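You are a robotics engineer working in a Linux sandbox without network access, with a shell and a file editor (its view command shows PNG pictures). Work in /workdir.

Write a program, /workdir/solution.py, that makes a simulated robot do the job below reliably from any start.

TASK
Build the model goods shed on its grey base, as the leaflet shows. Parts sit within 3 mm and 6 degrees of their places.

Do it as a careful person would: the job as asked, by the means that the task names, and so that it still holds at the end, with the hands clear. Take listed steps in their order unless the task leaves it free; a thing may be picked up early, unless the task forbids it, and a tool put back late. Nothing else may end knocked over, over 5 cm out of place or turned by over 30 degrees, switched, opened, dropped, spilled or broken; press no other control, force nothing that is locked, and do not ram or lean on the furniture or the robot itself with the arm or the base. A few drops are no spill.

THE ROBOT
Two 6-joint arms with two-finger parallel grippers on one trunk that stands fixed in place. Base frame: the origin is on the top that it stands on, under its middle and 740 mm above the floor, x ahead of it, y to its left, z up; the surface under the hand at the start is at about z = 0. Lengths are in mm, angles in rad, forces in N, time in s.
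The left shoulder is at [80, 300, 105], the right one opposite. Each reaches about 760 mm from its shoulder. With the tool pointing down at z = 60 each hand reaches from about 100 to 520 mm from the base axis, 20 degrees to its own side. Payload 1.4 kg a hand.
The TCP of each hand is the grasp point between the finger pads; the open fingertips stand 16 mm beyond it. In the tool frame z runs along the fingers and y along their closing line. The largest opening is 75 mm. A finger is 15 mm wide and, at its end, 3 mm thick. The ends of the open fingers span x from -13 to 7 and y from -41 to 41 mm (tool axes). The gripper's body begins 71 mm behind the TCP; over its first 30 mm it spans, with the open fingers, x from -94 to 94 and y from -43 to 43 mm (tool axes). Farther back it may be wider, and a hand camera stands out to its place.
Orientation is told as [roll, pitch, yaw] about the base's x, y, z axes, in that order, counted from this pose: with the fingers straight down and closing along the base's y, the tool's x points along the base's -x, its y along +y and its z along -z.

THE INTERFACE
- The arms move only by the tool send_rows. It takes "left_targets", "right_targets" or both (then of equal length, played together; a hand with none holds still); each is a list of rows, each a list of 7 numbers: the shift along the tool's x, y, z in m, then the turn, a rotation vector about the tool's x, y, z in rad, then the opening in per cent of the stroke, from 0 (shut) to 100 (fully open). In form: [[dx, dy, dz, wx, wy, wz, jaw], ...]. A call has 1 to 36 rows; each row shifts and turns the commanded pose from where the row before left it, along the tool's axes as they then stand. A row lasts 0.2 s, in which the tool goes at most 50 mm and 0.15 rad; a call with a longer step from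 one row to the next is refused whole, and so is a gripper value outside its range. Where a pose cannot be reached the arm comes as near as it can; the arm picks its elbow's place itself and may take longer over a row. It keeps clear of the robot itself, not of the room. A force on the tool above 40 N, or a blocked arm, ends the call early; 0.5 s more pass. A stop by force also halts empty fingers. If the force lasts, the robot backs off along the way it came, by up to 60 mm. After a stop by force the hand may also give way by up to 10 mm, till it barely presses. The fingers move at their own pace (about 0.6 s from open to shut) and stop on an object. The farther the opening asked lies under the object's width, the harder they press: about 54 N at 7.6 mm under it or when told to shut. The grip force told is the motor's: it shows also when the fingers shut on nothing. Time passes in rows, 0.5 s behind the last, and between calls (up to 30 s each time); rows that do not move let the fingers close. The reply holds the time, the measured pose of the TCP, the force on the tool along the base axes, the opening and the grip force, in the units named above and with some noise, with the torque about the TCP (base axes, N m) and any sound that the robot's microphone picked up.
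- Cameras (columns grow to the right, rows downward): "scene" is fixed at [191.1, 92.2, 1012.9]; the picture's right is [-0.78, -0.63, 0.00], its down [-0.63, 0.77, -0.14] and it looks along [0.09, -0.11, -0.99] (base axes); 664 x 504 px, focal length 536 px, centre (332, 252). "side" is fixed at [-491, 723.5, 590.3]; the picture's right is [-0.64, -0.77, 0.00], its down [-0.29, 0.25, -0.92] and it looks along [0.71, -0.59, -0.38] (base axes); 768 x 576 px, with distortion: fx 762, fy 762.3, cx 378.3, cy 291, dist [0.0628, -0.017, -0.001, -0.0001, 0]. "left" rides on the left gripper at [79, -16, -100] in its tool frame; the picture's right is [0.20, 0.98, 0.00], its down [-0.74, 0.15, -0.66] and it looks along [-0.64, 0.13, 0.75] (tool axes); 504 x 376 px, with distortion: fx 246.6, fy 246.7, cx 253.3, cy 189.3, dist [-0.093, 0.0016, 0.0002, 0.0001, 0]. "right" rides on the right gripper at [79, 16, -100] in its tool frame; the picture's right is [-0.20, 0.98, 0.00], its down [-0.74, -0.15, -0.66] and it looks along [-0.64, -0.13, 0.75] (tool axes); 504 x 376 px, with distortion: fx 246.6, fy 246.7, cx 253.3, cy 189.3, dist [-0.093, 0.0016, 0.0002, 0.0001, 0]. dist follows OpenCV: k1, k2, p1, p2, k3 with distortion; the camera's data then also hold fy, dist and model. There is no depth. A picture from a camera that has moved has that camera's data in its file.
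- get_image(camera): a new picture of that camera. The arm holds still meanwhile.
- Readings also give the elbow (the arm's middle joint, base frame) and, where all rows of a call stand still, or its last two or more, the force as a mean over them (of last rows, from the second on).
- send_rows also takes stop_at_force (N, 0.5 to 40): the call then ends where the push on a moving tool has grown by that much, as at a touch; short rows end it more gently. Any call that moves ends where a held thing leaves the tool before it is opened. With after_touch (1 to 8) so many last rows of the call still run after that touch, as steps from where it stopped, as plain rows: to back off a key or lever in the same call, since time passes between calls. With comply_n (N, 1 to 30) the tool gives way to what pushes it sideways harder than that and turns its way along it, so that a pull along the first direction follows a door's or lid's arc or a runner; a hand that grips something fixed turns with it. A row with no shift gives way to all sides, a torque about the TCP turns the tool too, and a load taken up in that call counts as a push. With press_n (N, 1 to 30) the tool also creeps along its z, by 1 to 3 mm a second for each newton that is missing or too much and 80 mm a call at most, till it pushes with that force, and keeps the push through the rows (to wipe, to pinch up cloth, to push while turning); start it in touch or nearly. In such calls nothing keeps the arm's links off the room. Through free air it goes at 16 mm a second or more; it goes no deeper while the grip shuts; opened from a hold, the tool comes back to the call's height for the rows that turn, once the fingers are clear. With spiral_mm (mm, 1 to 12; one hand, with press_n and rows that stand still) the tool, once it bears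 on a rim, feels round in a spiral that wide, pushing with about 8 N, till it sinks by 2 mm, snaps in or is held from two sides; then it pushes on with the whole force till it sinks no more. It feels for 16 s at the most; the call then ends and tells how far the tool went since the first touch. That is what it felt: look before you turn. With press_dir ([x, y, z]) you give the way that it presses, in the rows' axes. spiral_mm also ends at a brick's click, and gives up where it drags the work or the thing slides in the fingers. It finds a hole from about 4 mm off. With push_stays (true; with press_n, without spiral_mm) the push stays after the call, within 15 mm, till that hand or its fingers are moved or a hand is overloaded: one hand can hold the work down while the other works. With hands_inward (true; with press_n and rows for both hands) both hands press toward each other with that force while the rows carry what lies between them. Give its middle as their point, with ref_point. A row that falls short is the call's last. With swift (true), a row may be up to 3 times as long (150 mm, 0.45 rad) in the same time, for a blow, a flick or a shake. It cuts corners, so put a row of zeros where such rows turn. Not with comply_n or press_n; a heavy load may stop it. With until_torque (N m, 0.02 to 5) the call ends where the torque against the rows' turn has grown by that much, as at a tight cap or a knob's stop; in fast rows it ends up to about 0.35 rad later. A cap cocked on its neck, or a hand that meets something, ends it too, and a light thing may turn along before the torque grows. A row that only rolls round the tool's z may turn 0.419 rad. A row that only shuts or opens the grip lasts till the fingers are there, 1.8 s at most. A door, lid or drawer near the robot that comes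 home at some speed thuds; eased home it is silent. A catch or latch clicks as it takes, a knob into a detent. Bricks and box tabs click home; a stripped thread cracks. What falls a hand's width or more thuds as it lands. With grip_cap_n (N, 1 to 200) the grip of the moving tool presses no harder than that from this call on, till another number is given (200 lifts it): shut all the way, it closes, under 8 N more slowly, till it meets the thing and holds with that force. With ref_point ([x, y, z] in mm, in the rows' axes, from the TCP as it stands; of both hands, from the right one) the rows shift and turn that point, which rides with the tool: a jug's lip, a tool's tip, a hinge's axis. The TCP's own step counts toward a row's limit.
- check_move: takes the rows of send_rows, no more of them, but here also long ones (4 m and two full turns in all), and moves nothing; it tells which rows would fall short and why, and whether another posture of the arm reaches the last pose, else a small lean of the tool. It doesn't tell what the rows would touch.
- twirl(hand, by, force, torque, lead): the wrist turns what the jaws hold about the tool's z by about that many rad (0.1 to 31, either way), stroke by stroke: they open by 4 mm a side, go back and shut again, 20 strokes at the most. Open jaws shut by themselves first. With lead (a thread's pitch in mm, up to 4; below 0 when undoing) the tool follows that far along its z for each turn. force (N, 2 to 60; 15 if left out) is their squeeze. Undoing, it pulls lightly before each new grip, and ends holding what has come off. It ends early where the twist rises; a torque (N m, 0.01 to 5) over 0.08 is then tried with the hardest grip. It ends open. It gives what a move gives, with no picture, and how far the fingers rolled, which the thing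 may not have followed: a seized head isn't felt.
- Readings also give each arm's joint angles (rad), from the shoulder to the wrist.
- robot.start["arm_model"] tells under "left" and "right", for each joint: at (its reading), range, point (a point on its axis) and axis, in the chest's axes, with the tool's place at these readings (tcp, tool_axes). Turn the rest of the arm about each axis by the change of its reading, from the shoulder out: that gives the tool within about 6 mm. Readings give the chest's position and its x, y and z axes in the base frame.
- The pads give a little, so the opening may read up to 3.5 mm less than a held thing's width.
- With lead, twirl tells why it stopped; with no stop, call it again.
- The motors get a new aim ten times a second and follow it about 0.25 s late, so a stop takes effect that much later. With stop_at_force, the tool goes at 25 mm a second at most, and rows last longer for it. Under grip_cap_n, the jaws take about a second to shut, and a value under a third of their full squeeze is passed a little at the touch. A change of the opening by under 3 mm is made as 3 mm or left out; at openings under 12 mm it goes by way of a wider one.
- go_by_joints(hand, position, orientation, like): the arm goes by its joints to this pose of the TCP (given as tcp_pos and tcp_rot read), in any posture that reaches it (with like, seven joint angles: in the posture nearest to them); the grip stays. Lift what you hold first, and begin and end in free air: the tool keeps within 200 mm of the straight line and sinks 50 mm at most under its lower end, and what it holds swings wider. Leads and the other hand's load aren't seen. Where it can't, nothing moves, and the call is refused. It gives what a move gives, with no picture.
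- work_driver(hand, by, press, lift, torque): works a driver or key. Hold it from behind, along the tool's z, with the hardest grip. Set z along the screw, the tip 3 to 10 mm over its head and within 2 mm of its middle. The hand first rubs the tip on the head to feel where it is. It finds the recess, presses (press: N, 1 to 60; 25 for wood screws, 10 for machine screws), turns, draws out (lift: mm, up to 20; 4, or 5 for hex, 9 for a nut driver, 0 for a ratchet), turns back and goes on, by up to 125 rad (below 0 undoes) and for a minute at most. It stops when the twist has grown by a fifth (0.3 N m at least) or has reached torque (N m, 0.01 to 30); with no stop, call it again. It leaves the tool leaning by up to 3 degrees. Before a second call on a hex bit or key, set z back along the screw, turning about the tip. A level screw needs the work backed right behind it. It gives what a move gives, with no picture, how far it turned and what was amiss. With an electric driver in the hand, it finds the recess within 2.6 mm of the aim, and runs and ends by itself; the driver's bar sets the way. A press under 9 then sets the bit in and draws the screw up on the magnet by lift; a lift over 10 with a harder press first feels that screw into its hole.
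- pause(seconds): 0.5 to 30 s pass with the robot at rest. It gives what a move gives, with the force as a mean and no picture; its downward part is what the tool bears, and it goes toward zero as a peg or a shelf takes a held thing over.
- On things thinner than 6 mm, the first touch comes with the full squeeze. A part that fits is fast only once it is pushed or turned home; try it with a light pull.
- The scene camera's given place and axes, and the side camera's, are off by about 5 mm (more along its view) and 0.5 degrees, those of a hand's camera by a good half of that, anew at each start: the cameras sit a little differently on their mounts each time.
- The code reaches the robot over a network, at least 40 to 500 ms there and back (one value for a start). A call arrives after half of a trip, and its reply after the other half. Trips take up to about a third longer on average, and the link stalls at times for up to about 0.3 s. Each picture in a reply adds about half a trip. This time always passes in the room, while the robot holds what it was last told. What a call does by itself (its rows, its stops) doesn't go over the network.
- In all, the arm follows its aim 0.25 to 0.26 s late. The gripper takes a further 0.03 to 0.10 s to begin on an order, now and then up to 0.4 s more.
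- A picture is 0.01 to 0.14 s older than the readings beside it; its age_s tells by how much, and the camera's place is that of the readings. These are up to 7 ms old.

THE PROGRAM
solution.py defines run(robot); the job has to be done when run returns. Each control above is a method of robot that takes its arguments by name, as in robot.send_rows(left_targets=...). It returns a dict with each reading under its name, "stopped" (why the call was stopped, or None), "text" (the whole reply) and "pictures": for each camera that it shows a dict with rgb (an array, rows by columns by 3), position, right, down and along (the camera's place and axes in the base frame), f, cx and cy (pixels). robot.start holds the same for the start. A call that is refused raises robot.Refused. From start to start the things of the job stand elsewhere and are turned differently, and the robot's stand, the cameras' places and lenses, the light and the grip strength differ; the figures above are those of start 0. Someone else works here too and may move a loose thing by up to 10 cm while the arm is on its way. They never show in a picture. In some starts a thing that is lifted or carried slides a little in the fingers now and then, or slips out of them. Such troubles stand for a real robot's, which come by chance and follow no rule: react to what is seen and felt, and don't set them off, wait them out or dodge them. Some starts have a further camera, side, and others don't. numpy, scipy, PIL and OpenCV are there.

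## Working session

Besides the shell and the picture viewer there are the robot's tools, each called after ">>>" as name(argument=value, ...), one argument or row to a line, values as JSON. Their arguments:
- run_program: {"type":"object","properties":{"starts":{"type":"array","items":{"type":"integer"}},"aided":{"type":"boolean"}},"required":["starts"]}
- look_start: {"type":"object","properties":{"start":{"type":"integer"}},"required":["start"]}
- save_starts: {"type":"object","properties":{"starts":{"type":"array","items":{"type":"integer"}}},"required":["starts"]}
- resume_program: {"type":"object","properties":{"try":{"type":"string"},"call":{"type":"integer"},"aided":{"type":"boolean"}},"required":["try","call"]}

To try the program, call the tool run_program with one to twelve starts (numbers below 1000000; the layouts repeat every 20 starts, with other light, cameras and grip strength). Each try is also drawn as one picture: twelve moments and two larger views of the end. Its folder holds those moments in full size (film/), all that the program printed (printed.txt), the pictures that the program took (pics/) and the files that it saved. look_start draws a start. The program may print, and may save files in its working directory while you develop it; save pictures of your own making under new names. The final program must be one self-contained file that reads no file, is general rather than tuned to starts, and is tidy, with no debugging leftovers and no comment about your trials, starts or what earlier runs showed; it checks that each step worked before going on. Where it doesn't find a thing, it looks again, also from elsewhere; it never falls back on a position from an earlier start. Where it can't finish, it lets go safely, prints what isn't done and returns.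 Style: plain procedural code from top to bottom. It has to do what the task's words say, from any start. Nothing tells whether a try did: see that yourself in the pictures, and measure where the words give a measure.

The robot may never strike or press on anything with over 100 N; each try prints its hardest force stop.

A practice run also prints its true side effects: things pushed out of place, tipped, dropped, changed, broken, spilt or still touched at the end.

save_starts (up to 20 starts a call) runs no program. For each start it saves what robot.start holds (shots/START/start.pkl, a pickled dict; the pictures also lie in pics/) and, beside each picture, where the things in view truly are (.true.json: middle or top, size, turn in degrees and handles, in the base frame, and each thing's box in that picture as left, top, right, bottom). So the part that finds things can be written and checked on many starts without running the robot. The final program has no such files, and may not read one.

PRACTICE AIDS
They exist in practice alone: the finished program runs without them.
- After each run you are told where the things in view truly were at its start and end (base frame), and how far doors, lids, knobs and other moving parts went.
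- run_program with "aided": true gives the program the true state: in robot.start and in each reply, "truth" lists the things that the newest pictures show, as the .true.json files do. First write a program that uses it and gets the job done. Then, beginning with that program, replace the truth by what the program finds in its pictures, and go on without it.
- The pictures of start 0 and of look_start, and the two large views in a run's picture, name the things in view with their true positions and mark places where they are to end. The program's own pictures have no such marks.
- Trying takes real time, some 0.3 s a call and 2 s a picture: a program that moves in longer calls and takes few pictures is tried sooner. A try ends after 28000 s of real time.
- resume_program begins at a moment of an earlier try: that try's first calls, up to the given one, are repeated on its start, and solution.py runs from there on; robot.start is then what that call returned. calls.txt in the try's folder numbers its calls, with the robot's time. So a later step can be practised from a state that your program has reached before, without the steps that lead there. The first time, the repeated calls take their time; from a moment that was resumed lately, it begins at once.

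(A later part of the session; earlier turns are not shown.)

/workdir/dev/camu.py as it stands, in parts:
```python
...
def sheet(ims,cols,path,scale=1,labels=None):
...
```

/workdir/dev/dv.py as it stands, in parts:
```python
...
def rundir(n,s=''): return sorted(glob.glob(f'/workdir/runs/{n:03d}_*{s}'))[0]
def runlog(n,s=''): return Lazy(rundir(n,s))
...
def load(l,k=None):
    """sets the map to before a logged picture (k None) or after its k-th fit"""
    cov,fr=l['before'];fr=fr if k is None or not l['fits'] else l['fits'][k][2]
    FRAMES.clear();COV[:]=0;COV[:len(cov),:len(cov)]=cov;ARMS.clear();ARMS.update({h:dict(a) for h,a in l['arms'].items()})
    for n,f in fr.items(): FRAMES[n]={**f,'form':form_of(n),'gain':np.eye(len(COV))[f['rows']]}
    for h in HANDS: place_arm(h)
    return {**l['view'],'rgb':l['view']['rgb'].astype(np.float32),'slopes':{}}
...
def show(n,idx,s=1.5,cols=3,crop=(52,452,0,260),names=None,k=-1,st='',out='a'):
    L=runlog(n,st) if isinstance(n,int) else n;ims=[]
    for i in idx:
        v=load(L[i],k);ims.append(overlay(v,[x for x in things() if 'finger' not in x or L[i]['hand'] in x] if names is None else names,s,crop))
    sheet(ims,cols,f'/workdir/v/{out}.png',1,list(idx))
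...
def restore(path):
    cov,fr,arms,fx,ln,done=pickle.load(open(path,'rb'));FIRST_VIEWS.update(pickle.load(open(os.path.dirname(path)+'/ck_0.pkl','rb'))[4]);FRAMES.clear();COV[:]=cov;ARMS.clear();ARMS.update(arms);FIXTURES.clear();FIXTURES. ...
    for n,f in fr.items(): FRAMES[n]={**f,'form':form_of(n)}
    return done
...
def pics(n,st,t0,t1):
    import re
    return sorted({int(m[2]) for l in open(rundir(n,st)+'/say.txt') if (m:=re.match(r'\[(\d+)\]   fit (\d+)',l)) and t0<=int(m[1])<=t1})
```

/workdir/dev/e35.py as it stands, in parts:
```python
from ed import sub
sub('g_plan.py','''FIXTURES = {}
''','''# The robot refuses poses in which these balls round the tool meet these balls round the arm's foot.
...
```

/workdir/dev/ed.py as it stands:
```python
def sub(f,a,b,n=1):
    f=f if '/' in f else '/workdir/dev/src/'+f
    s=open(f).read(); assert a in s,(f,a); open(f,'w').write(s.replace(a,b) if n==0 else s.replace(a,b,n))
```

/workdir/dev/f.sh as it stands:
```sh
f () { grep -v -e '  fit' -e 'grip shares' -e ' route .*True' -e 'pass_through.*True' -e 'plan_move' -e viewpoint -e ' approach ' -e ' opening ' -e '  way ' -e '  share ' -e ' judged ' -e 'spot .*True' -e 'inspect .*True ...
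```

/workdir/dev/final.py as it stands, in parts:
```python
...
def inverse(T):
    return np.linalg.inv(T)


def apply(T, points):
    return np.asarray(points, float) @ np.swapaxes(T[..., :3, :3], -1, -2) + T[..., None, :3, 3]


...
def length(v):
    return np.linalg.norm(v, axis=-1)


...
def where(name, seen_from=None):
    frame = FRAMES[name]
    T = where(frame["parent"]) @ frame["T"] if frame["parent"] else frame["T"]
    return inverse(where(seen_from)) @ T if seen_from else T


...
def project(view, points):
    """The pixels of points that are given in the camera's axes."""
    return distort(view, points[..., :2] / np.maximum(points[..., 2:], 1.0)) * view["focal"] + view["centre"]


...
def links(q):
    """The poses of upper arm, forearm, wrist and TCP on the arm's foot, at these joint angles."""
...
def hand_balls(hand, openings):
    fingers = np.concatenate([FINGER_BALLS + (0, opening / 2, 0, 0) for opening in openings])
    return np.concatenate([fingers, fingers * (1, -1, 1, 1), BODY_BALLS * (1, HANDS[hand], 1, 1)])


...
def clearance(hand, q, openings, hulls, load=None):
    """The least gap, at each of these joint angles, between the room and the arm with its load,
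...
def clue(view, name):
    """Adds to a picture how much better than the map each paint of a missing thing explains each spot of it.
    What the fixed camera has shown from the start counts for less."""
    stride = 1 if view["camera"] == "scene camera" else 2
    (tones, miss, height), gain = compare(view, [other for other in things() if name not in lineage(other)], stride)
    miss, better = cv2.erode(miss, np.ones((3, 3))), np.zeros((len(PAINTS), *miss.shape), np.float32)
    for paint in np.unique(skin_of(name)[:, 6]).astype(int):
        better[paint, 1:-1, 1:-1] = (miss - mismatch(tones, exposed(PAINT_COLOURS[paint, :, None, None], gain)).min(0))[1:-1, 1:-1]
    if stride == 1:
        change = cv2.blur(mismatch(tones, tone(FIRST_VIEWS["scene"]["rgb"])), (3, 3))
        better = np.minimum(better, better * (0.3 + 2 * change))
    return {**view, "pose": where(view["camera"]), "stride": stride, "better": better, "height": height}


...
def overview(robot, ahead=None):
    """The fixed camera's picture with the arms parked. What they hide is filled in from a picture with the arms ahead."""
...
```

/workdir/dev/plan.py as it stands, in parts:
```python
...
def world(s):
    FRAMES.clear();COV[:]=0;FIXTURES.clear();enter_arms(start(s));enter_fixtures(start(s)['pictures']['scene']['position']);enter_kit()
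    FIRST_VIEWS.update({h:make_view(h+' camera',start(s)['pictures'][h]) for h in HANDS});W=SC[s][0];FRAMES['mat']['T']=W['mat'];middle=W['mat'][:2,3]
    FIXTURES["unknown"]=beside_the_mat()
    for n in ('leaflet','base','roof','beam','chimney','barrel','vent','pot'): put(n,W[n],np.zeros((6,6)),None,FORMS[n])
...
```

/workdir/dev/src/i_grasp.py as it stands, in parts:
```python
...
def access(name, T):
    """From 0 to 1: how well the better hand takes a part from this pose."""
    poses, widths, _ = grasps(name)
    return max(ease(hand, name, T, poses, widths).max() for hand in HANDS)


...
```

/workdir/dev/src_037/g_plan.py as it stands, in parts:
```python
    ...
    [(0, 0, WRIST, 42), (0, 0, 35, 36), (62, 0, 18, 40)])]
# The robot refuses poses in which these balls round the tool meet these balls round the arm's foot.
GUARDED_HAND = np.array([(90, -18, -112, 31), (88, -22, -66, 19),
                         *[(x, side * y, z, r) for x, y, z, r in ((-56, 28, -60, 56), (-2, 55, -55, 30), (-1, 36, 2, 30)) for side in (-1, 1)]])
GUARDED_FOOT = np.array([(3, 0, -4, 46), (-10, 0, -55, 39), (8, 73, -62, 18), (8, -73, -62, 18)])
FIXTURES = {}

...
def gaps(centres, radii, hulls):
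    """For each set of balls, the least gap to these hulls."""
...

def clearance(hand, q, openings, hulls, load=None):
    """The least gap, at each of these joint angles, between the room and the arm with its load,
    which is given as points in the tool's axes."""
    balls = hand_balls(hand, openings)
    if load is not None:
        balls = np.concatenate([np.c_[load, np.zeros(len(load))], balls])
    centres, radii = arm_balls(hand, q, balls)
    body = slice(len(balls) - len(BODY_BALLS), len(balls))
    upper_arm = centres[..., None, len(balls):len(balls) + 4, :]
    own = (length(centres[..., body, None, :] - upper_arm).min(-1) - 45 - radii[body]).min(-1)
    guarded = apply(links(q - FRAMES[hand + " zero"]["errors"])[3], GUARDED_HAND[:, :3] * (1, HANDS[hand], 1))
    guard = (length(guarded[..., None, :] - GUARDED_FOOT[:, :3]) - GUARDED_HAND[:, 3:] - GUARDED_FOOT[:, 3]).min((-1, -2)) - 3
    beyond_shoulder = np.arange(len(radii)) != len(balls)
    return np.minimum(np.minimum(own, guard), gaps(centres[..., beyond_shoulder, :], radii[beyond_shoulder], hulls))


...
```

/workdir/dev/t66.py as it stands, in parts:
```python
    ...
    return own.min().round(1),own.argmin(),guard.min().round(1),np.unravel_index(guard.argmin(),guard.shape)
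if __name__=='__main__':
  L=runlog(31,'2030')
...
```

```bash
cd /workdir/dev; cat > t67.py <<'EOF'
from dv import *
import re,collections
from scipy.optimize import minimize
D=pickle.load(open('../runs/041_start10/chk.pkl','rb'))
op=np.array([d[0] for d in D],float);Q=np.array([d[1] for d in D]);bad=np.array([d[2]!='every row is in reach' for d in D])
T=links(Q)[3]
def hb(p,op):
    """balls for each sample"""
    p=p.reshape(-1,4)
    fixed=np.broadcast_to(np.r_[p[:2]*(1,-1,1,1),p[2:3],p[2:3]*(1,-1,1,1)],(len(op),4,4))
    f=p[3:5]+np.array([0,1,0,0])*op[:,None,None]/2
    return np.concatenate([fixed,f,f*(1,-1,1,1)],1)
def g(p,op,T):
    B=hb(p[:20],op);F=p[20:].reshape(-1,4);F=np.r_[F,F[2:3]*(1,-1,1,1)]
    c=apply(T,B[...,:3]);return (length(c[:,:,None]-F[:,:3])-B[...,3:]-F[:,3]).min((1,2))
p0=np.array([(90,-18,-112,31),(88,-22,-66,19),(-56,28,-60,56),(-2,55-37.5,-55,30),(-1,36-37.5,2,30),(3,0,-4,46),(-10,0,-55,39),(8,73,-62,18)],float).ravel()
def rep(p):
    G=g(p,op,T)
    for o in (75,31,8):
        m=op==o;print(o,'wrong',((G<0)!=bad)[m].sum(),'refused with gap >0,3,6',[(bad&m&(G>k)).sum() for k in (0,3,6)],'accepted with gap<-3,-6,-10',[(~bad&m&(G<-k)).sum() for k in (3,6,10)])
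rep(p0)
own=clearance.__call__ if 0 else None
def loss(p):
    G=g(p,op,T)*np.where(bad,-1,1);return np.minimum(np.logaddexp(0,-G/1.5),4).sum()+0.002*np.square(p-p0).sum()
r=minimize(loss,p0,method='Powell',options={'maxiter':30});r=minimize(loss,r.x,method='BFGS');print(r.x.reshape(-1,4).round());rep(r.x.round())
EOF
OMP_NUM_THREADS=1 python t67.py | sed 's/np.int64//g'
```

```text
75 wrong 54 refused with gap >0,3,6 [(12), (7), (2)] accepted with gap<-3,-6,-10 [(25), (12), (7)]
31 wrong 88 refused with gap >0,3,6 [(7), (3), (2)] accepted with gap<-3,-6,-10 [(67), (48), (32)]
8 wrong 106 refused with gap >0,3,6 [(14), (6), (2)] accepted with gap<-3,-6,-10 [(73), (54), (39)]
[[  98.  -20. -108.   29.]
 [  88.  -22.  -59.   13.]
 [ -76.   25.  -63.   41.]
 [ -14.   -5.  -54.   53.]
 [  -3.   -6.    1.   34.]
 [   2.    1.  -12.   45.]
 [ -15.    3.  -53.   48.]
 [  14.   66.  -67.   15.]]
75 wrong 60 refused with gap >0,3,6 [(35), (21), (15)] accepted with gap<-3,-6,-10 [(9), (3), (1)]
31 wrong 36 refused with gap >0,3,6 [(15), (5), (3)] accepted with gap<-3,-6,-10 [(12), (3), (1)]
8 wrong 25 refused with gap >0,3,6 [(18), (12), (6)] accepted with gap<-3,-6,-10 [(3), (2), (1)]
```

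```bash
cd /workdir/dev; cat > t68.py <<'EOF'
from dv import *
import re,collections
from scipy.optimize import minimize
D=pickle.load(open('../runs/041_start10/chk.pkl','rb'))
D=[d for d in D if d[2]=='every row is in reach' or '8' in d[2].split('(')[0]]
op=np.array([d[0] for d in D],float);Q=np.array([d[1] for d in D]);bad=np.array([d[2]!='every row is in reach' for d in D]);print(len(D))
T=links(Q)[3]
B={o:hand_balls('right',[o]) for o in (75,31,8)};B=np.array([B[o] for o in op]);C=apply(T,B[...,:3]);R=B[...,3]
nf=len(FINGER_BALLS)*2;grp=np.r_[np.where(B[0,:nf,2]>-30,0,1),[2]*9,[3]*6,4,4,5]
def g(p):
    F=p[6:].reshape(-1,4);F=np.r_[F,F[2:3]*(1,-1,1,1)]
    return (length(C[:,:,None]-F[:,:3])-(R+p[:6][grp])[...,None]-F[:,3]).min((1,2))
def rep(G):
    for o in (75,31,8):
        m=op==o;print(o,'wrong',int(((G<0)!=bad)[m].sum()),'refused with gap >0,3,6',[int((bad&m&(G>k)).sum()) for k in (0,3,6)],'accepted with gap<-3,-6,-10',[int((~bad&m&(G<-k)).sum()) for k in (3,6,10)])
p0=np.r_[[15,15,15,10,10,10],np.ravel([(3,0,-4,46),(-10,0,-55,45),(8,73,-62,18)])].astype(float)
def loss(p):
    G=g(p)*np.where(bad,-1,1);return np.minimum(np.logaddexp(0,-G/1.5),5).sum()+0.002*np.square(p-p0).sum()
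r=minimize(loss,p0,method='Powell',options={'maxiter':6});print(r.x.round(),r.fun);rep(g(r.x))
# which ball is nearest for the refused ones, in foot coordinates
d=length(C[...,:2])-R;k=d.argmin(1);P=C[np.arange(len(k)),k]
im=np.full((700,900,3),255,np.uint8)
for i in range(len(k)):
    x=int(d[i,k[i]]*5)+100;y=int(300-P[i,2]*3);cv2.circle(im,(x,y),3,(0,0,255) if bad[i] else (0,160,0),-1 if grp[k[i]]<2 else 1)
for v in range(0,160,20): cv2.putText(im,str(v),(v*5+100,690),0,.4,(0,0,0))
for v in range(-120,100,20): cv2.putText(im,str(v),(0,300-3*v),0,.4,(0,0,0))
cv2.imwrite('../v/a.png',im)
EOF
OMP_NUM_THREADS=1 timeout 550 python t68.py
```

```text
1350
[ 20.  19.  13.  10.   7.  14.   3.   0.   4.  44.  -6.  -5. -54.  46.   8.  65. -58.  19.] 417.67090666277664
75 wrong 54 refused with gap >0,3,6 [25, 9, 6] accepted with gap<-3,-6,-10 [14, 8, 5]
31 wrong 54 refused with gap >0,3,6 [27, 11, 6] accepted with gap<-3,-6,-10 [14, 9, 4]
8 wrong 37 refused with gap >0,3,6 [25, 16, 11] accepted with gap<-3,-6,-10 [3, 1, 1]
```

View /workdir/v/a.png

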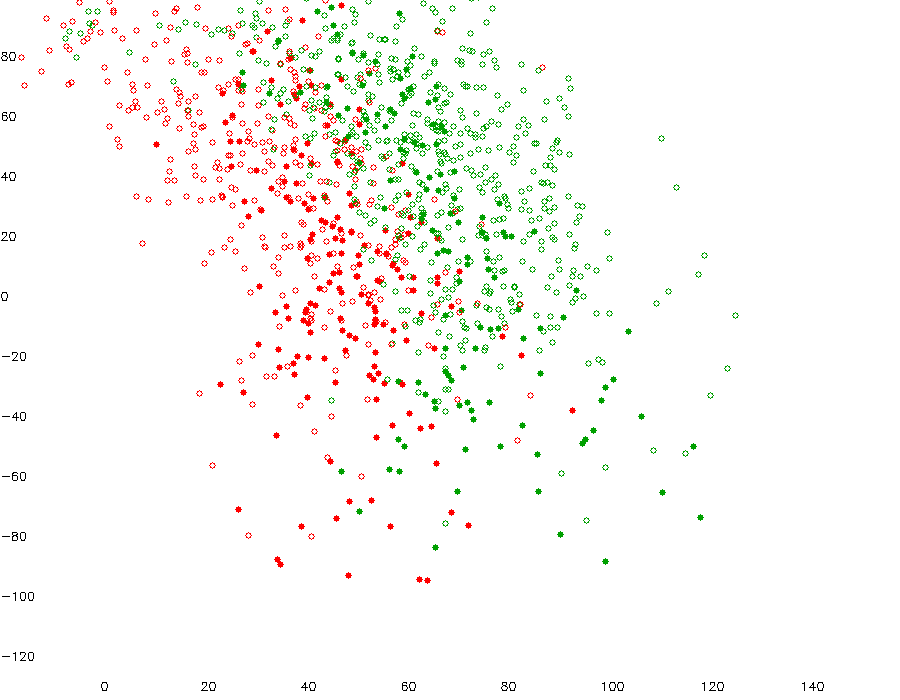

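```bash
cd /workdir/dev; cat > /tmp/e1.py <<'EOF'
from ed import sub
sub('g_plan.py','''# The robot refuses poses in which these balls round the tool meet these balls round the arm's foot.
GUARDED_HAND = np.array([(90, -18, -112, 31), (88, -22, -66, 19),
                         *[(x, side * y, z, r) for x, y, z, r in ((-56, 28, -60, 56), (-2, 55, -55, 30), (-1, 36, 2, 30)) for side in (-1, 1)]])
GUARDED_FOOT = np.array([(3, 0, -4, 46), (-10, 0, -55, 39), (8, 73, -62, 18), (8, -73, -62, 18)])
''','''# The robot stops the arm about where these balls round the hand's body and each finger meet these round the arm's foot.
GUARDED_BODY = np.array([(98, -20, -108, 29), (88, -22, -59, 13), (-76, 25, -63, 41), (-76, -25, -63, 41)])
GUARDED_FINGER = np.array([(-14, -5, -54, 53), (-3, -6, 1, 34)])
GUARDED_FOOT = np.array([(2, 0, -12, 45), (-15, 0, -53, 48), (14, 66, -67, 15), (14, -66, -67, 15)])
''')
sub('g_plan.py','''def clearance(hand, q, openings, hulls, load=None):''','''def guard_gap(hand, q, opening):
    """How far the arm is from being stopped. An overlap counts for little: the border is blurred, and trying is harmless."""
    finger = GUARDED_FINGER + (0, opening / 2, 0, 0)
    balls = np.concatenate([GUARDED_BODY * (1, HANDS[hand], 1, 1), finger, finger * (1, -1, 1, 1)])
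    centres = apply(links(q - FRAMES[hand + " zero"]["errors"])[3], balls[:, :3])
    gap = (length(centres[..., None, :] - GUARDED_FOOT[:, :3]) - balls[:, 3:] - GUARDED_FOOT[:, 3]).min((-1, -2)) - 4
    return np.maximum(gap, gap / 4)


def clearance(hand, q, openings, hulls, load=None):''')
sub('g_plan.py','''    guarded = apply(links(q - FRAMES[hand + " zero"]["errors"])[3], GUARDED_HAND[:, :3] * (1, HANDS[hand], 1))
    guard = (length(guarded[..., None, :] - GUARDED_FOOT[:, :3]) - GUARDED_HAND[:, 3:] - GUARDED_FOOT[:, 3]).min((-1, -2)) - 3
''','')
sub('g_plan.py','np.minimum(np.minimum(own, guard), gaps(','np.minimum(np.minimum(own, guard_gap(hand, q, max(openings))), gaps(')
EOF
PYTHONPATH=. python /tmp/e1.py; (OMP_NUM_THREADS=1 python plan.py 0 1 2 3 4 5 6 7 8 9 > /tmp/p1 &  OMP_NUM_THREADS=1 python plan.py 10 11 12 13 14 15 16 17 18 19 > /tmp/p2; wait); cat /tmp/p1 /tmp/p2
```

```text
 0 r0:9 r0:9 r0:9 r0:9 r2:8 r0:9 l-2:4 r4:4 l2:8 l3:4 r2:6 r2:2 l3:4 l2:4 r-2:4 l5:1 r2:5 l-2:2 r2:3 4
 1 r0:9 r0:9 r0:9 r0:9 r0:9 r1:9 l1:9 l1:9 l2:8 l1:6 l1:6 r1:6 l2:5 l1:4 r1:6 l3:6 r1:6 r0:2 l2:4 3
 2 r1:9 r0:9 r0:9 r0:9 r0:9 r0:9 l2:8 r4:4 l2:8 r2:4 r1:6 r1:6 r2:6 l-2:3 r1:7 r2:6 l3:4 l0:4 l3:3 4
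 3 r0:9 r0:9 r0:9 r0:9 r0:9 r0:9 l1:9 l1:9 l2:8 l2:6 l2:6 l1:6 l1:6 l1:4 r1:7 l2:7 l1:6 r5:1 l2:4 4
 4 r0:9 r1:9 r0:9 r0:9 r0:9 r0:9 l1:8 l1:9 l2:4 l2:5 r2:6 l1:6 l2:6 l2:4 r1:7 r1:8 r2:5 r-1:3 r2:4 4
 5 r0:9 r0:9 r0:9 r0:9 r0:9 r0:9 l1:9 l2:8 l1:9 l1:1>r3:3 r2:6 l2:5 l2:5 l3:3 r1:7 r1:8 r2:5 * r3:3 10
 6 r0:9 r1:9 r0:9 r0:9 r0:9 r0:9 l1:3 l1:9 r5:2 l2:6 l3:4 l3:2 r3:3 l4:0 r1:7 r2:7 r4:3 r5:2 r2:4 4
 7 r0:9 r1:9 r0:9 r0:9 r0:9 r0:9 l1:9 l1:9 l2:8 l1:6 l1:6 l1:6 l1:6 l1:5 r1:7 r1:8 l2:5 l0:4 r2:4 4
 8 r0:9 r1:9 r0:9 r0:9 r0:9 r0:9 l-1:7 l1:9 l-3:3 l2:6 r2:6 l1:6 l2:6 l1:4 r1:7 l3:6 * r-1:3 r2:4 3
 9 r0:9 r0:9 r0:9 r0:9 r0:9 r0:9 l2:7 l1:9 r5:2 l2:6 r2:5 l1:6 l3:4 l1:4 r1:7 l3:6 r2:5 r-3:2 r2:4 3
   post post post post post post part gabl gabl plai wind door wind beam roof chim vent barr pot 
10 r0:9 r0:9 r0:9 r0:9 r-1:4 r-1:3 l2:8 l1:9 r4:4 l2:6 r1:6 r1:6 r1:6 l2:4 r1:2>r1:7 r1:8 r1:6 r-1:3 r2:4 5
11 r0:9 r0:9 r0:9 r0:9 r0:9 r0:9 r4:4 r4:4 l1:9 l2:6 l1:6 r1:6 l1:6 l1:4 r1:6 l2:7 r1:6 r-1:3 l2:4 3
12 r0:9 r0:9 r1:9 r0:9 r0:9 r0:9 r1:9 r1:9 r1:9 r1:6 r1:6 r1:6 r1:6 r1:4 r1:6 r1:8 r1:6 r-1:3 r2:4 2
13 r0:9 r1:9 r0:9 r0:9 r0:9 r0:9 l1:9 l1:9 l2:8 l1:6 l2:6 l1:6 l1:6 l1:5 r1:7 r1:8 l4:2 l0:4 l2:4 4
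14 r0:9 r1:9 r0:9 r0:9 r0:9 r0:9 l2:8 l1:9 l2:4 l3:4 r1:6 l1:6 l2:6 l2:4 r1:7 r1:8 l2:5 r-1:3 r2:4 4
15 r1:9 r3:6 r0:9 r1:9 r0:9 r1:9 l2:8 l1:9 l3:4 l3:4 r3:4 l1:6 l2:6 l2:4 r1:5 r2:7 l2:5 r-1:3 l3:3 4
16 r0:9 r0:9 r0:9 l1:9 r1:9 r2:8 l1:9 l1:9 l2:8 l1:6 l1:6 l1:6 l2:6 l1:5 l4:3 l2:7 r2:5 r0:1 l2:4 4
17 r0:9 r1:9 r0:9 r0:9 r0:9 r0:9 l2:8 l1:9 l-2:4 l2:6 r2:6 l1:6 l2:6 l1:4 r1:7 r1:7 l2:5 r-2:2 r2:4 3
18 r0:9 r0:9 r0:9 r0:9 r1:9 r0:9 l-2:5 r4:4 l1:9 l2:5 l2:6 r1:6 l2:5 r1:4 r1:6 r2:7 r1:6 l-3:3 l2:4 3
19 r0:9 r1:9 r0:9 r0:9 r0:9 r0:9 l2:8 l1:9 r5:2 l2:6 r2:6 l1:6 l2:6 l1:4 r1:7 r2:7 r2:5 r-1:3 l3:3 4
   post post post post post post part gabl gabl plai wind door wind beam roof chim vent barr pot 
```

```bash
cd /workdir/dev; cat > t69.py <<'EOF'
from plan import *
for s,n in ((5,'barrel'),(8,'vent')):
    world(s);print(s,where(n)[:3,3],where('mat')[:3,3],where('leaflet')[:3,3],access(n,where(n)))
EOF
python t69.py; cd ../runs; for d in *start*008 *start*0005 *start2005 *start2025; do echo $d $(tail -1 $d/printed.txt | cut -c1-60); grep -e 'STEP vent' -e 'STEP barrel' -e 'seated? vent' $d/say.txt | cut -c1-130 | head -5; done
```

```text
5 [ 438.88 -441.81   -0.  ] [383.47 -50.07   0.  ] [549.02 -49.9    0.  ] 0.0
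8 [449.55 346.02   0.  ] [383.27 -50.02   0.  ] [544.73 -41.01   0.  ] 0.0
028_start2008 The shed is built.
[1847] STEP vent left 0.13 tilt 40 [-7.71  0.   32.19] 17.0 0.69 roof [-47.    0.   43.2] 0
[1905]   seated? vent True [ 0.95 -0.05  0.41 -0.02 -1.42 -0.44] [1.52 0.56 0.68 1.1  0.79 1.35]
[1909] STEP barrel right 0.42 tilt -30 [ 2.39  6.58 29.79] 21.4 0.68 base [ 85.  -36.   12.2] 0
037_start3008 Not done: gable 2, plain, window 1, door, window 2, beam, ro
038_start3008
039_start3008
040_start20005 The shed is built.
[1336]   seated? vent True [ -81.93 -134.96 -117.88    0.01   -0.01  -89.43] [0.2  0.25 0.24 0.11 0.11 0.22]
[1336] STEP vent right 0.56 tilt 20 lean 0 [ 4.1  -0.   34.28] 17.0 0.65 roof [-47.    0.   43.2] 0
[1416]   seated? vent True [ 0.45  0.52  0.37  0.23  0.27 -0.07] [0.37 0.45 0.18 0.96 0.81 0.92]
[1420] STEP barrel right 0.2 tilt 50 lean 0 [-5.28  4.43 27.79] 21.4 0.75 base [ 85.  -36.   12.2] 0
[1506] STEP barrel right 0.06 tilt 2 lean 0 [ 9.96 -5.75 22.  ] 21.4 0.7 None [ 406.82 -329.59   10.7 ] 90
028_start2005 Not done: gable 2, plain, window 1, door, window 2, beam, ro
030_start2025 Not done: roof, chimney, pot
[1149] STEP vent right 0.56 tilt 20 [ 4.1  -0.   34.28] 17.0 0.65 roof [-47.    0.   43.2] 0
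[1201]   seated? vent True [-0.03  0.65 -0.03  0.13  0.06 -0.28] [1.21 0.53 0.9  1.1  0.87 1.29]
[1204] STEP barrel right 0.29 tilt -30 [-3.5   6.06 29.79] 21.4 0.68 base [ 85.  -36.   12.2] 0grep: 037_start3008/say.txt: No such file or directory
```

View /workdir/shots/8/pics/000_scene.png

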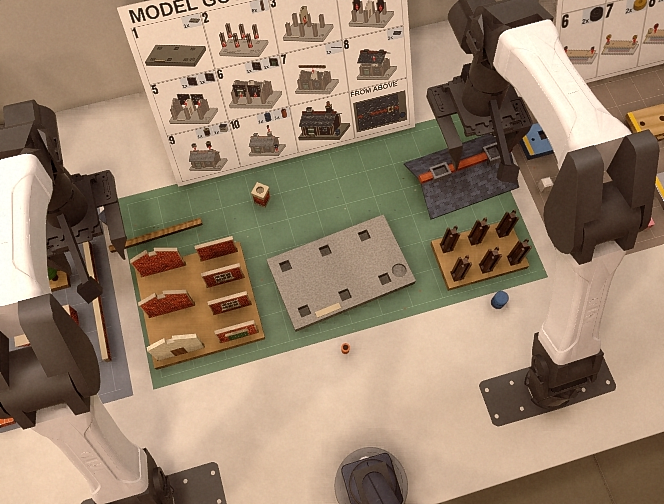

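```bash
cd /workdir; . dev/f.sh; g(){ f $1 $2 $3 ${4:-150} | grep -v -e ' found ' -e ' carry ' -e '  grip \[' -e 'seen True' -e lowered; }; for s in 20015 20009; do echo == $s;  t=$(grep 'DROP TEST' runs/040_start$s/say.txt | tail -1 | sed 's/^\[\([0-9]*\).*/\1/'); g runs/040_start$s $((t-1)) 9999 | awk '{k=$0; sub(/^\[[0-9]*\] /,"",k)} !s[k]++' | head -34; done
```

```text
== 20015
[652] take left gable 1 -> True 11.3s
[652] NOTE DROP TEST gable 1 3
[654] NOTE dropped gable 1 [332.19 271.76 130.2 ] test
[657] seen False [-62.6 202.31 112.18 -6.43 -5.66 92.49] 113.1 [1.38 1.4 1.12] grip [ 0.62 0.01 0.43 -0. -0.12 0. ]
[657] insert left gable 1 base -> False 5.6s
[795] locate gable 1 -> False 137.6s
[795] build_step gable 1 -> False 154.7s
[800] END chimney [-105.35 166.67 -42.62 -0.05 0.03 -19.72]
[800] END vent [-310.64 -154.61 -42.5 -0.04 0.03 2.71]
[800] END barrel [-124.73 167.73 -12.15 -0.04 -0.03 3.13]
[800] END pot [264.9 75.91 -36.38 0.03 0.01 -8.74]
== 20009
[694] take left window 1 -> True 11.3s
[695] NOTE DROP TEST window 1 8
[697] NOTE dropped window 1 [333.68 102.4 93.9 ] test
[700] seen False [192.79 -0.82 76.03 -0.49 0.42 2.79] 76.3 [1.29 1.21 1.06] grip [ 0.5 -0.02 1.6 0.01 -0.17 -0. ]
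[700] insert left window 1 base -> False 6.3s
[858] locate window 1 -> False 157.5s
[858] build_step window 1 -> False 175.4s
[864] END chimney [ 1.18 426.27 -42.56 0.02 -0.03 -37.09]
[864] END vent [-115.85 -5.71 -42.65 0.02 -0.01 44.19]
[864] END barrel [236.08 210.07 -12.17 -0.04 0.1 1.21]
[864] END pot [-249.96 -180.24 -36.17 -0.02 0.02 -0.92]
```

```bash
cd /workdir; . dev/f.sh; grep -e ' found ' -e judged runs/040_start20009/say.txt | sed 's/  */ /g; s/array//g' | cut -c1-135 | head -36;  f runs/040_start20015 400 660 130 | grep -e NOTE -e STEP -e TAPS -e False
```

```text
[717] found window 1 [(0.06, ([289., 139., 55.]), ([-0.39, -0.38, 0.84])), (0.05, ([270., 135., 62.]), ([ 0.09, -0.07, 0.99])), (0.05, 
[726] found window 1 [(0.07, ([302., 152., 67.]), ([-0.57, -0.63, -0.52])), (0.03, ([279., 161., 43.]), ([-0.02, -1. , 0.01])), (0.02, 
[732] found window 1 [(0.09, ([351., 338., 26.]), ([-0.74, -0.55, 0.38])), (0.08, ([346., 321., 28.]), ([-0.14, 0.97, 0.21])), (0.04, (
[733] judged [350.95 337.89 25.66] [-0.74 -0.55 0.38] [0. 0.36] [0. 0.33]
[733] judged [345.66 321.06 28.35] [-0.14 0.97 0.21] [0. 0.35] [0. 0.27]
[733] judged [333.68 102.4 93.9 ] [-0.01 0.01 1. ] [0.02 0.08] [0.04 0.08]
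[742] found window 1 [(0.1, ([269., 340., 61.]), ([ 0.08, 0.06, -0.99])), (0.09, ([338., 322., 28.]), ([0.98, 0.18, 0.05])), (0.09, ([3
[742] judged [268.8 339.97 60.75] [ 0.08 0.06 -0.99] [0. 0.23 0. ] [0. 0.39 0. ]
[742] judged [337.61 322.1 28.41] [0.98 0.18 0.05] [0. 0.14 0. ] [0. 0.14 0. ]
[742] judged [307.81 327.36 5.51] [ 0.23 -0.21 0.95] [0. 0.56 0. ] [0. 0.59 0. ]
[743] judged [333.68 102.4 93.9 ] [-0.01 0.01 1. ] [0.04 0.19 0.02] [0.05 0.22 0.02]
[751] found window 1 [(0.09, ([325., 353., 30.]), ([ 0.66, -0.75, -0.02])), (0.06, ([409., 371., 22.]), ([-0.07, -0.77, 0.63])), (0.03,
[751] judged [325.01 353.43 30.15] [ 0.66 -0.75 -0.02] [0.42 0. 0. ] [0.35 0. 0. ]
[751] judged [408.64 370.52 21.53] [-0.07 -0.77 0.63] [0.17 0. 0. ] [0.15 0. 0. ]
[751] judged [333.68 102.4 93.9 ] [-0.01 0.01 1. ] [0.22 0. 0.2 ] [0.21 0. 0.19]
[767] found window 1 [(0.14, ([349., 327., 26.]), ([-0.91, -0.29, 0.28])), (0.13, ([289., 315., 40.]), ([ 0.96, 0.2 , -0.2 ])), (0.11, 
[768] judged [348.73 327.48 25.51] [-0.91 -0.29 0.28] [0. 0. 0.] [0. 0.08 0. ]
[768] judged [289.47 315.46 39.67] [ 0.96 0.2 -0.2 ] [0. 0.19 0. ] [0. 0.26 0. ]
[768] judged [270.16 357.91 18.23] [0.69 0.21 0.69] [0. 0. 0.] [0. 0. 0.21]
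[768] judged [333.68 102.4 93.9 ] [-0.01 0.01 1. ] [0. 0.16 0. ] [0. 0.15 0. ]
[783] found window 1 [(0.06, ([285., 348., 28.]), ([-0.37, 0.88, 0.31])), (0.02, ([324., 375., 29.]), ([ 0.51, -0.86, -0. ])), (-0.02, 
[783] judged [285.26 347.76 27.5 ] [-0.37 0.88 0.31] [0. 0.2 0. ] [0. 0.23 0. ]
[783] judged [333.68 102.4 93.9 ] [-0.01 0.01 1. ] [0.26 0.01 0. ] [0.26 0.04 0.02]
[793] found window 1 [(0.08, ([549., 87., 7.]), ([ 0.87, -0.47, 0.12])), (0.07, ([601., 63., 6.]), ([-0.93, 0.38, -0.03])), (0.07, ([58
[793] judged [548.84 87.43 6.6 ] [ 0.87 -0.47 0.12] [0. 0. 0.48] [0. 0. 0.4]
[794] judged [601.49 63.26 6.42] [-0.93 0.38 -0.03] [0. 0. 0.41] [0. 0. 0.34]
[794] judged [584.59 55.71 5.27] [0.71 0.5 0.5 ] [0. 0. 0.39] [0. 0.16 0.32]
[794] judged [624.19 83.1 33.69] [-0.88 0.46 -0.13] [0. 0. 0.4] [0. 0. 0.3]
[794] judged [333.68 102.4 93.9 ] [-0.01 0.01 1. ] [0.06 0. 0. ] [0.09 0.04 0. ]
[807] found window 1 [(0.1, ([630., 27., 3.]), ([-0.7 , 0.7 , 0.12])), (0.09, ([622., 42., 25.]), ([-0.54, 0.84, -0.04])), (0.07, ([618
[807] judged [630.02 27.03 3.47] [-0.7 0.7 0.12] [0. 0.27 0.18] [0. 0.36 0.21]
[808] judged [622.48 42.02 24.85] [-0.54 0.84 -0.04] [0. 0.07 0.33] [0. 0.12 0.28]
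[808] judged [618.42 40.26 8.68] [0.13 0.43 0.89] [0. 0.43 0.14] [0. 0.28 0.13]
[809] judged [586.94 46.19 53.96] [ 0.4 0.28 -0.87] [0. 0. 0.] [0. 0. 0.]
[809] judged [333.68 102.4 93.9 ] [-0.01 0.01 1. ] [0.05 0.14 0. ] [0.14 0.16 0. ]
[819] found window 1 [(0.18, ([571., 98., 2.]), ([0.28, 0.37, 0.89])), (0.16, ([605., 85., 27.]), ([-0.78, 0.63, 0.04])), (0.12, ([565.
[430] TAPS post 3 4
[436] STEP post 4 right 0.84 tilt 20 lean 0 [ 0. 0. 57.] 16 0.96 base [-10. 40. 5.] 0
[463] NOTE slid [0.61 0.48 0.72 0.56 0.57 0.44] [ 1.37 0.01 3.61 -0.03 0.1 -0.03]
[473] TAPS post 4 1
[478] STEP post 5 right 0.99 tilt 0 lean 0 [ 0. 0. 57.] 16 1.0 base [ 58. -40. 5.] 0
[515] TAPS post 5 1
[520] STEP post 6 right 0.97 tilt 10 lean 0 [ 0. 0. 57.] 16 0.98 base [58. 40. 5.] 0
[553] TAPS post 6 1
[558] STEP partition left 0.87 tilt 20 lean 0 [ 0. 0. 66.] 5.5 1.0 base [-10. 0. 18.] 0
[630] TAPS partition 2
[636] NOTE recheck post 3 False [-0.11 0.17 0.41 -0.07 0.03 0.07]
[640] STEP gable 1 left 0.88 tilt 10 lean 0 [-8. 0. 54.] 5.5 0.97 base [-78. 0. 18.] 0
[652] NOTE DROP TEST gable 1 3
[654] NOTE dropped gable 1 [332.19 271.76 130.2 ] test
[657] seen False [-62.6 202.31 112.18 -6.43 -5.66 92.49] 113.1 [1.38 1.4 1.12] grip [ 0.62 0.01 0.43 -0. -0.12 0. ]
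[657] insert left gable 1 base -> False 5.6s
```

```bash
cd /workdir; . dev/f.sh; f runs/040_start20015 436 480 150 | grep -v carry;  f runs/040_start20015 558 640 150 | grep -v carry; cd dev; python -c "
from dv import *
print(pics(40,'20015',450,478),pics(40,'20015',570,640))"
```

```text
[436] seated? post 3 True [-0.16 0.73 1.94 -0.69 0.2 -0.17] [0.31 1.16 0.95 0.92 0.28 0.71]
[436] build_step post 3 -> True 75.7s
[436] CHECKPOINT 3 clock 412.1
[436] seated? post 4 True [-155.27 -177.83 -0.67 -0.1 -0.01 1.84] [0.28 0.26 0.17 0.12 0.15 0.29]
[436] STEP post 4 right 0.84 tilt 20 lean 0 [ 0. 0. 57.] 16 0.96 base [-10. 40. 5.] 0
[446] grip [ 0.66 0. 0.29 -0. -0.3 -0. ] [0.63 0.15 0.62 0.3 0.26 0.4 ]
[450] take right post 4 -> True 13.9s
[459] seen True [ 0.94 1.81 42.9 0.23 0.24 0.07] 43.0 [0.2 0.39 0.28] grip [ 0.17 0.01 0.38 -0.12 -0.46 0.09]
[463] NOTE slid [0.61 0.48 0.72 0.56 0.57 0.44] [ 1.37 0.01 3.61 -0.03 0.1 -0.03]
[463] seen True [ 0.58 -0.1 10.96 -0.32 -0.25 -0. ] 11.0 [0.17 1.2 0.53] grip [ 1.51 0.03 4. -0.15 -0.36 0.06]
[468] lowered, by readings [0.26 0.23 5.33 0.37 0.05 0.01] 5.4 [0. 0.] 0 missed [ 0.94 -1.13]
[469] seen True [0.38 0.3 5.27 0.25 0.09 0.03] 5.3 [0.18 1.02 0.44] grip [ 1.56 0.03 4.03 -0.17 -0.23 0.04]
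[471] lowered, by readings [ 0.59 0.23 -3.21 0.15 -0.17 0. ] -3.2 [0. 0.] 0 missed [ 0.94 -1.13]
[473] seen True [ 0.42 0.35 -2.56 0.24 -0.02 -0. ] -2.5 [0.18 1.01 0.52] grip [ 1.59 0.04 4. -0.17 -0.24 0.04]
[473] TAPS post 4 1
[473] insert right post 4 base -> True 22.7s
[478] seated? post 4 True [ 0.42 0.96 -0.67 -0.2 0.11 0.77] [0.39 1.49 0.85 1.16 0.36 0.82]
[478] build_step post 4 -> True 41.2s
[478] CHECKPOINT 4 clock 458.8
[478] seated? post 5 True [ -73.11 -157.65 -0.67 -0.01 -0.09 1.97] [0.59 0.49 0.16 0.11 0.12 0.43]
[478] STEP post 5 right 0.99 tilt 0 lean 0 [ 0. 0. 57.] 16 1.0 base [ 58. -40. 5.] 0
[558] seated? post 6 True [-0.19 -0.06 0.4 0.09 0.01 -0.19] [0.29 1.18 1.02 0.97 0.28 0.79]
[558] build_step post 6 -> True 37.7s
[558] CHECKPOINT 6 clock 553.9
[558] seated? partition True [ 131.56 -265.85 -13.79 -0.01 0.09 -87.57] [0.38 0.45 0.25 0.22 0.19 0.24]
[558] STEP partition left 0.87 tilt 20 lean 0 [ 0. 0. 66.] 5.5 1.0 base [-10. 0. 18.] 0
[575] grip [ 0.15 -0. 0.5 0. 0.16 0. ] [0.76 0.15 0.68 0.3 0.28 0.4 ]
[578] take left partition -> True 19.7s
[586] seen True [ 0.38 -0.56 92.84 -0.23 5.42 -0.53] 96.2 [0.53 0.25 0.34] grip [-0.01 0.03 0.49 -0.02 0.04 0.05]
[589] seen True [ 0.37 -0.71 65.65 -0.42 5.47 -0.06] 69.1 [0.55 0.18 0.34] grip [ 0.01 0.04 0.47 -0.05 0. 0.05]
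[594] lowered, by readings [-0.67 0.66 46.81 0.24 0.23 0.18] 47.0 [0. 0.] 1 missed [0.91 0.59]
[597] seen True [-0.78 0.66 47.14 0.2 0.38 0.21] 47.4 [0.58 0.17 0.31] grip [ 0.01 0.04 0.45 -0.05 -0. 0.04]
[602] lowered, by readings [-2.2 1.04 10.87 0.88 1.17 0.01] 11.6 [0. 0.] 1 missed [0.91 0.59]
[603] seen True [-2.2 0.86 10.92 0.89 1.09 0.01] 11.6 [0.62 0.16 0.32] grip [ 0. 0.04 0.45 -0.06 0.03 0.04]
[607] lowered, by readings [-1.69 1.14 8.2 0.78 0.92 -0.07] 8.8 [0. 0.] 1 missed [0.91 0.59]
[609] seen True [-2.29 0.89 8.78 0.86 1.06 0.03] 9.5 [0.67 0.15 0.32] grip [ 0.01 0.04 0.46 -0.07 0.05 0.02]
[617] seen True [-0.68 0.56 67.08 -0.16 5.8 -0.23] 70.7 [0.42 0.18 0.38] grip [-0.24 0.05 0.53 -0.1 -0.35 0.04]
[622] lowered, by readings [-1.7 -0.21 47.39 -0.18 0.13 0.02] 47.5 [-0.46 -0.29] 1 missed [-0.19 -0.67]
[624] seen True [-1.7 -0.5 48.11 -0.17 0.3 0.12] 48.3 [0.48 0.17 0.32] grip [-0.25 0.05 0.55 -0.1 -0.35 0.04]
[628] lowered, by readings [-0.41 -0.62 1.27 0.36 0.27 -0.14] 1.5 [-0.46 -0.29] 1 missed [-0.19 -0.67]
[630] seen True [-0.51 -0.35 0.7 0.28 0.27 -0.17] 0.9 [0.54 0.15 0.3 ] grip [-0.23 0.06 0.55 -0.11 -0.33 0.03]
[630] TAPS partition 2
[630] insert left partition base -> True 52.0s
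[636] seated? partition True [-0.01 -0.09 0.47 -0.02 -0.03 -0.24] [0.79 0.23 0.46 0.18 0.38 0.22]
[636] build_step partition -> True 77.3s
[636] NOTE recheck post 3 False [-0.11 0.17 0.41 -0.07 0.03 0.07]
[639] locate post 3 -> True 3.9s
[639] seated? post 3 True [ 0.16 0.33 0.42 -0.07 0.03 -0.03] [0.18 0.33 0.13 0.16 0.11 0.63]
[639] build_step post 3 -> True 3.9s
[640] CHECKPOINT 7 clock 649.6
[640] seated? gable 1 True [ 62.42 -200.69 -13.75 0.04 0.08 -87.81] [0.26 0.32 0.21 0.16 0.14 0.19]
[640] STEP gable 1 left 0.88 tilt 10 lean 0 [-8. 0. 54.] 5.5 0.97 base [-78. 0. 18.] 0
[48, 49, 50, 51, 52] [67, 68, 69, 70, 71, 72, 73, 74, 75, 76, 77, 78]
```

```bash
cd /workdir/dev; python -c "
from dv import *
show(40,[69,70,71,72,73,74,75,76,77],1.3,3,(52,452,0,280),names=[],st='20015')"
```

```text
(no output)
```

View /workdir/v/a.png

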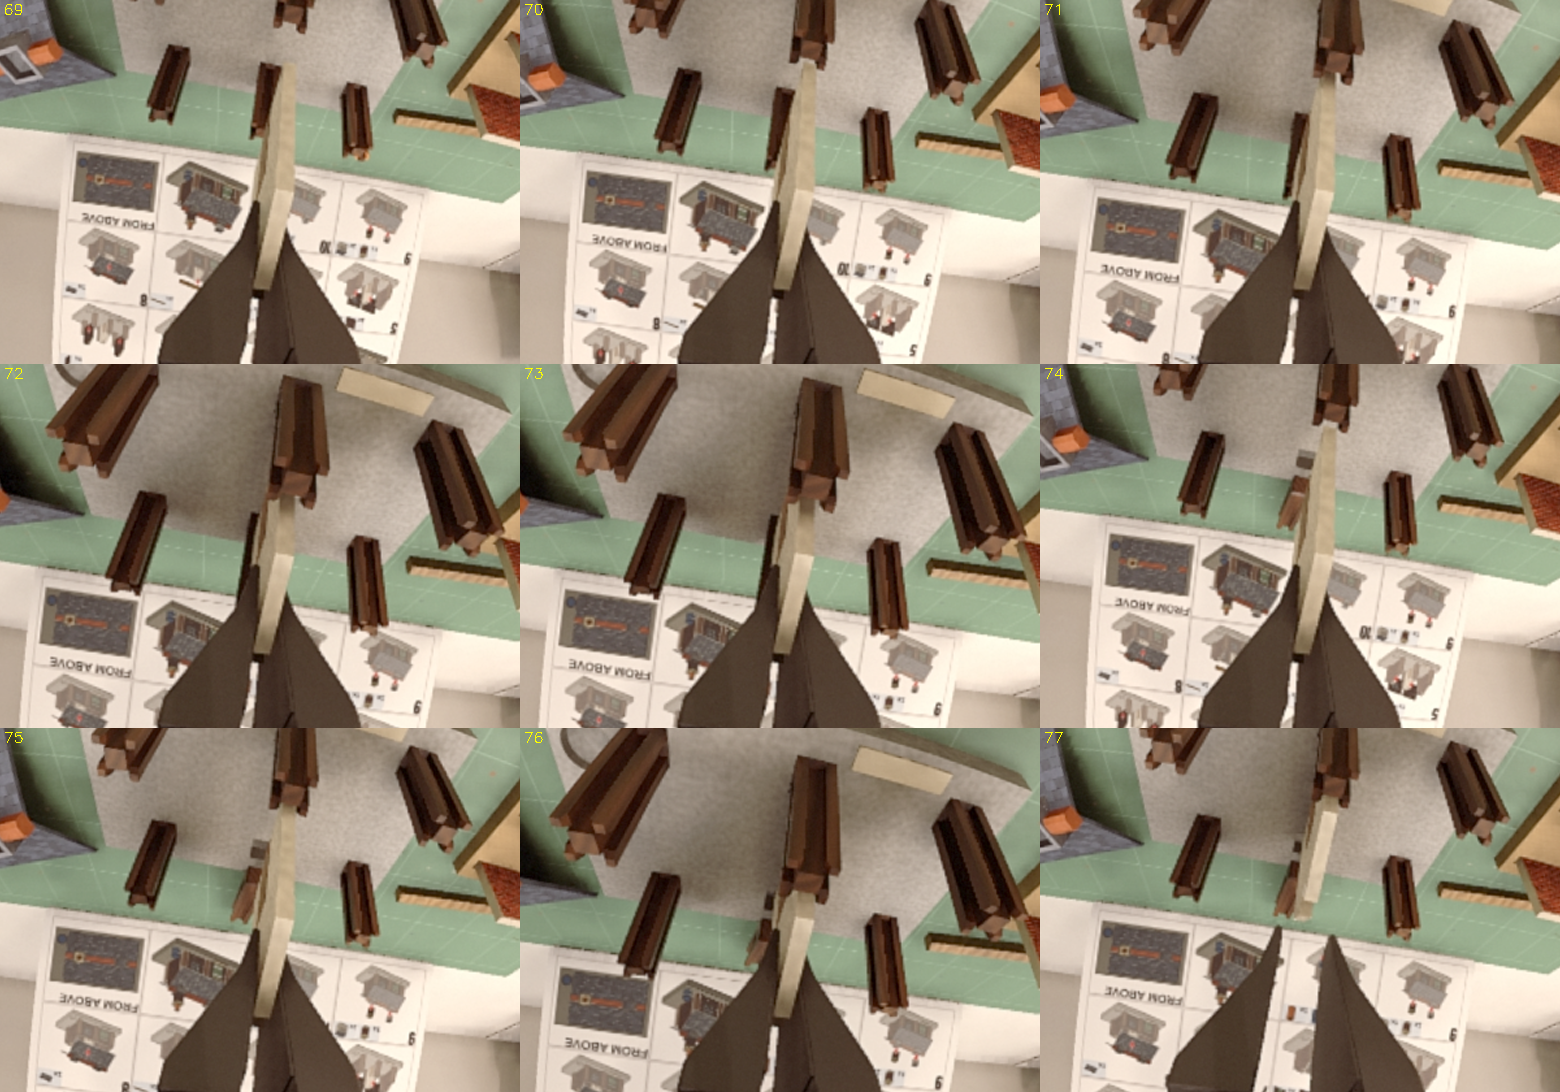

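```bash
cd /workdir/dev; cat > t70.py <<'EOF'
from dv import *
def scene_at(n,st,t0):
    """the overview taken after log time t0: loads the map and returns the view and its number"""
    d=rundir(n,st);FIRST_VIEWS.update(pickle.load(open(d+'/ck_0.pkl','rb'))[4]);FIXTURES.update(pickle.load(open(d+'/ck_0.pkl','rb'))[3])
    L=runlog(n,st);i=max(pics(n,st,0,t0))
    while not (L[i]['hand']=='scene' and L[i-1]['hand']=='scene'): i+=1
    a=load(L[i-1]);v=load(L[i])
    class R: pass
    import dv;old=dv.fixed_view;dv.fixed_view=lambda r,h:v
    o=overview(None,a);dv.fixed_view=old
    return o,i,L
if __name__=='__main__':
    ims=[]
    for st,t,name in (('20009',700,'window 1'),('20015',657,'gable 1')):
        v,i,L=scene_at(40,st,t);last=where(name);c=clue(v,name)
        p=project(v,apply(inverse(where('scene camera')),[last[:3,3]*(1,1,.3)]))[0].astype(int);r=75
        sl=np.s_[max(p[1]-r,0):p[1]+r,max(p[0]-r,0):p[0]+r];up=lambda im:cv2.resize(np.clip(im,0,255).astype(np.uint8),(450,450),interpolation=cv2.INTER_NEAREST)
        ims+=[up(v['rgb'][sl]),up(FIRST_VIEWS['scene']['rgb'][sl]),up(np.dstack([128+200*c['better'][PAINT_NAMES.index(k)][sl] for k in ('brick','cream','pane')]))]
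        print(i,last[:3,3])
        ims+=[cv2.resize(L[i+1]['view']['rgb'],(603,450))]
    sheet(ims,4,'/workdir/v/a.png',1)
EOF
OMP_NUM_THREADS=1 python t70.py; grep -n "def sheet" -A14 camu.py
```

```text
91 [333.68 102.4   93.9 ]
82 [332.19 271.76 130.2 ]
24:def sheet(ims,cols,path,scale=1,labels=None):
25-    h=max(i.shape[0] for i in ims);w=max(i.shape[1] for i in ims);rows=(len(ims)+cols-1)//cols
26-    W=np.zeros((int(h*scale)*rows,int(w*scale)*cols,3),np.uint8)
27-    for k,i in enumerate(ims):
28-        i=cv2.resize(i,(int(i.shape[1]*scale),int(i.shape[0]*scale)),interpolation=cv2.INTER_CUBIC if scale>1 else cv2.INTER_AREA)
29-        i=np.ascontiguousarray(i);cv2.putText(i,str(labels[k]) if labels else str(k),(3,14),0,0.5,(255,255,0),1)
30-        y,x=(k//cols)*int(h*scale),(k%cols)*int(w*scale);W[y:y+i.shape[0],x:x+i.shape[1]]=i
31-    cv2.imwrite(path,W[:,:,::-1])
```

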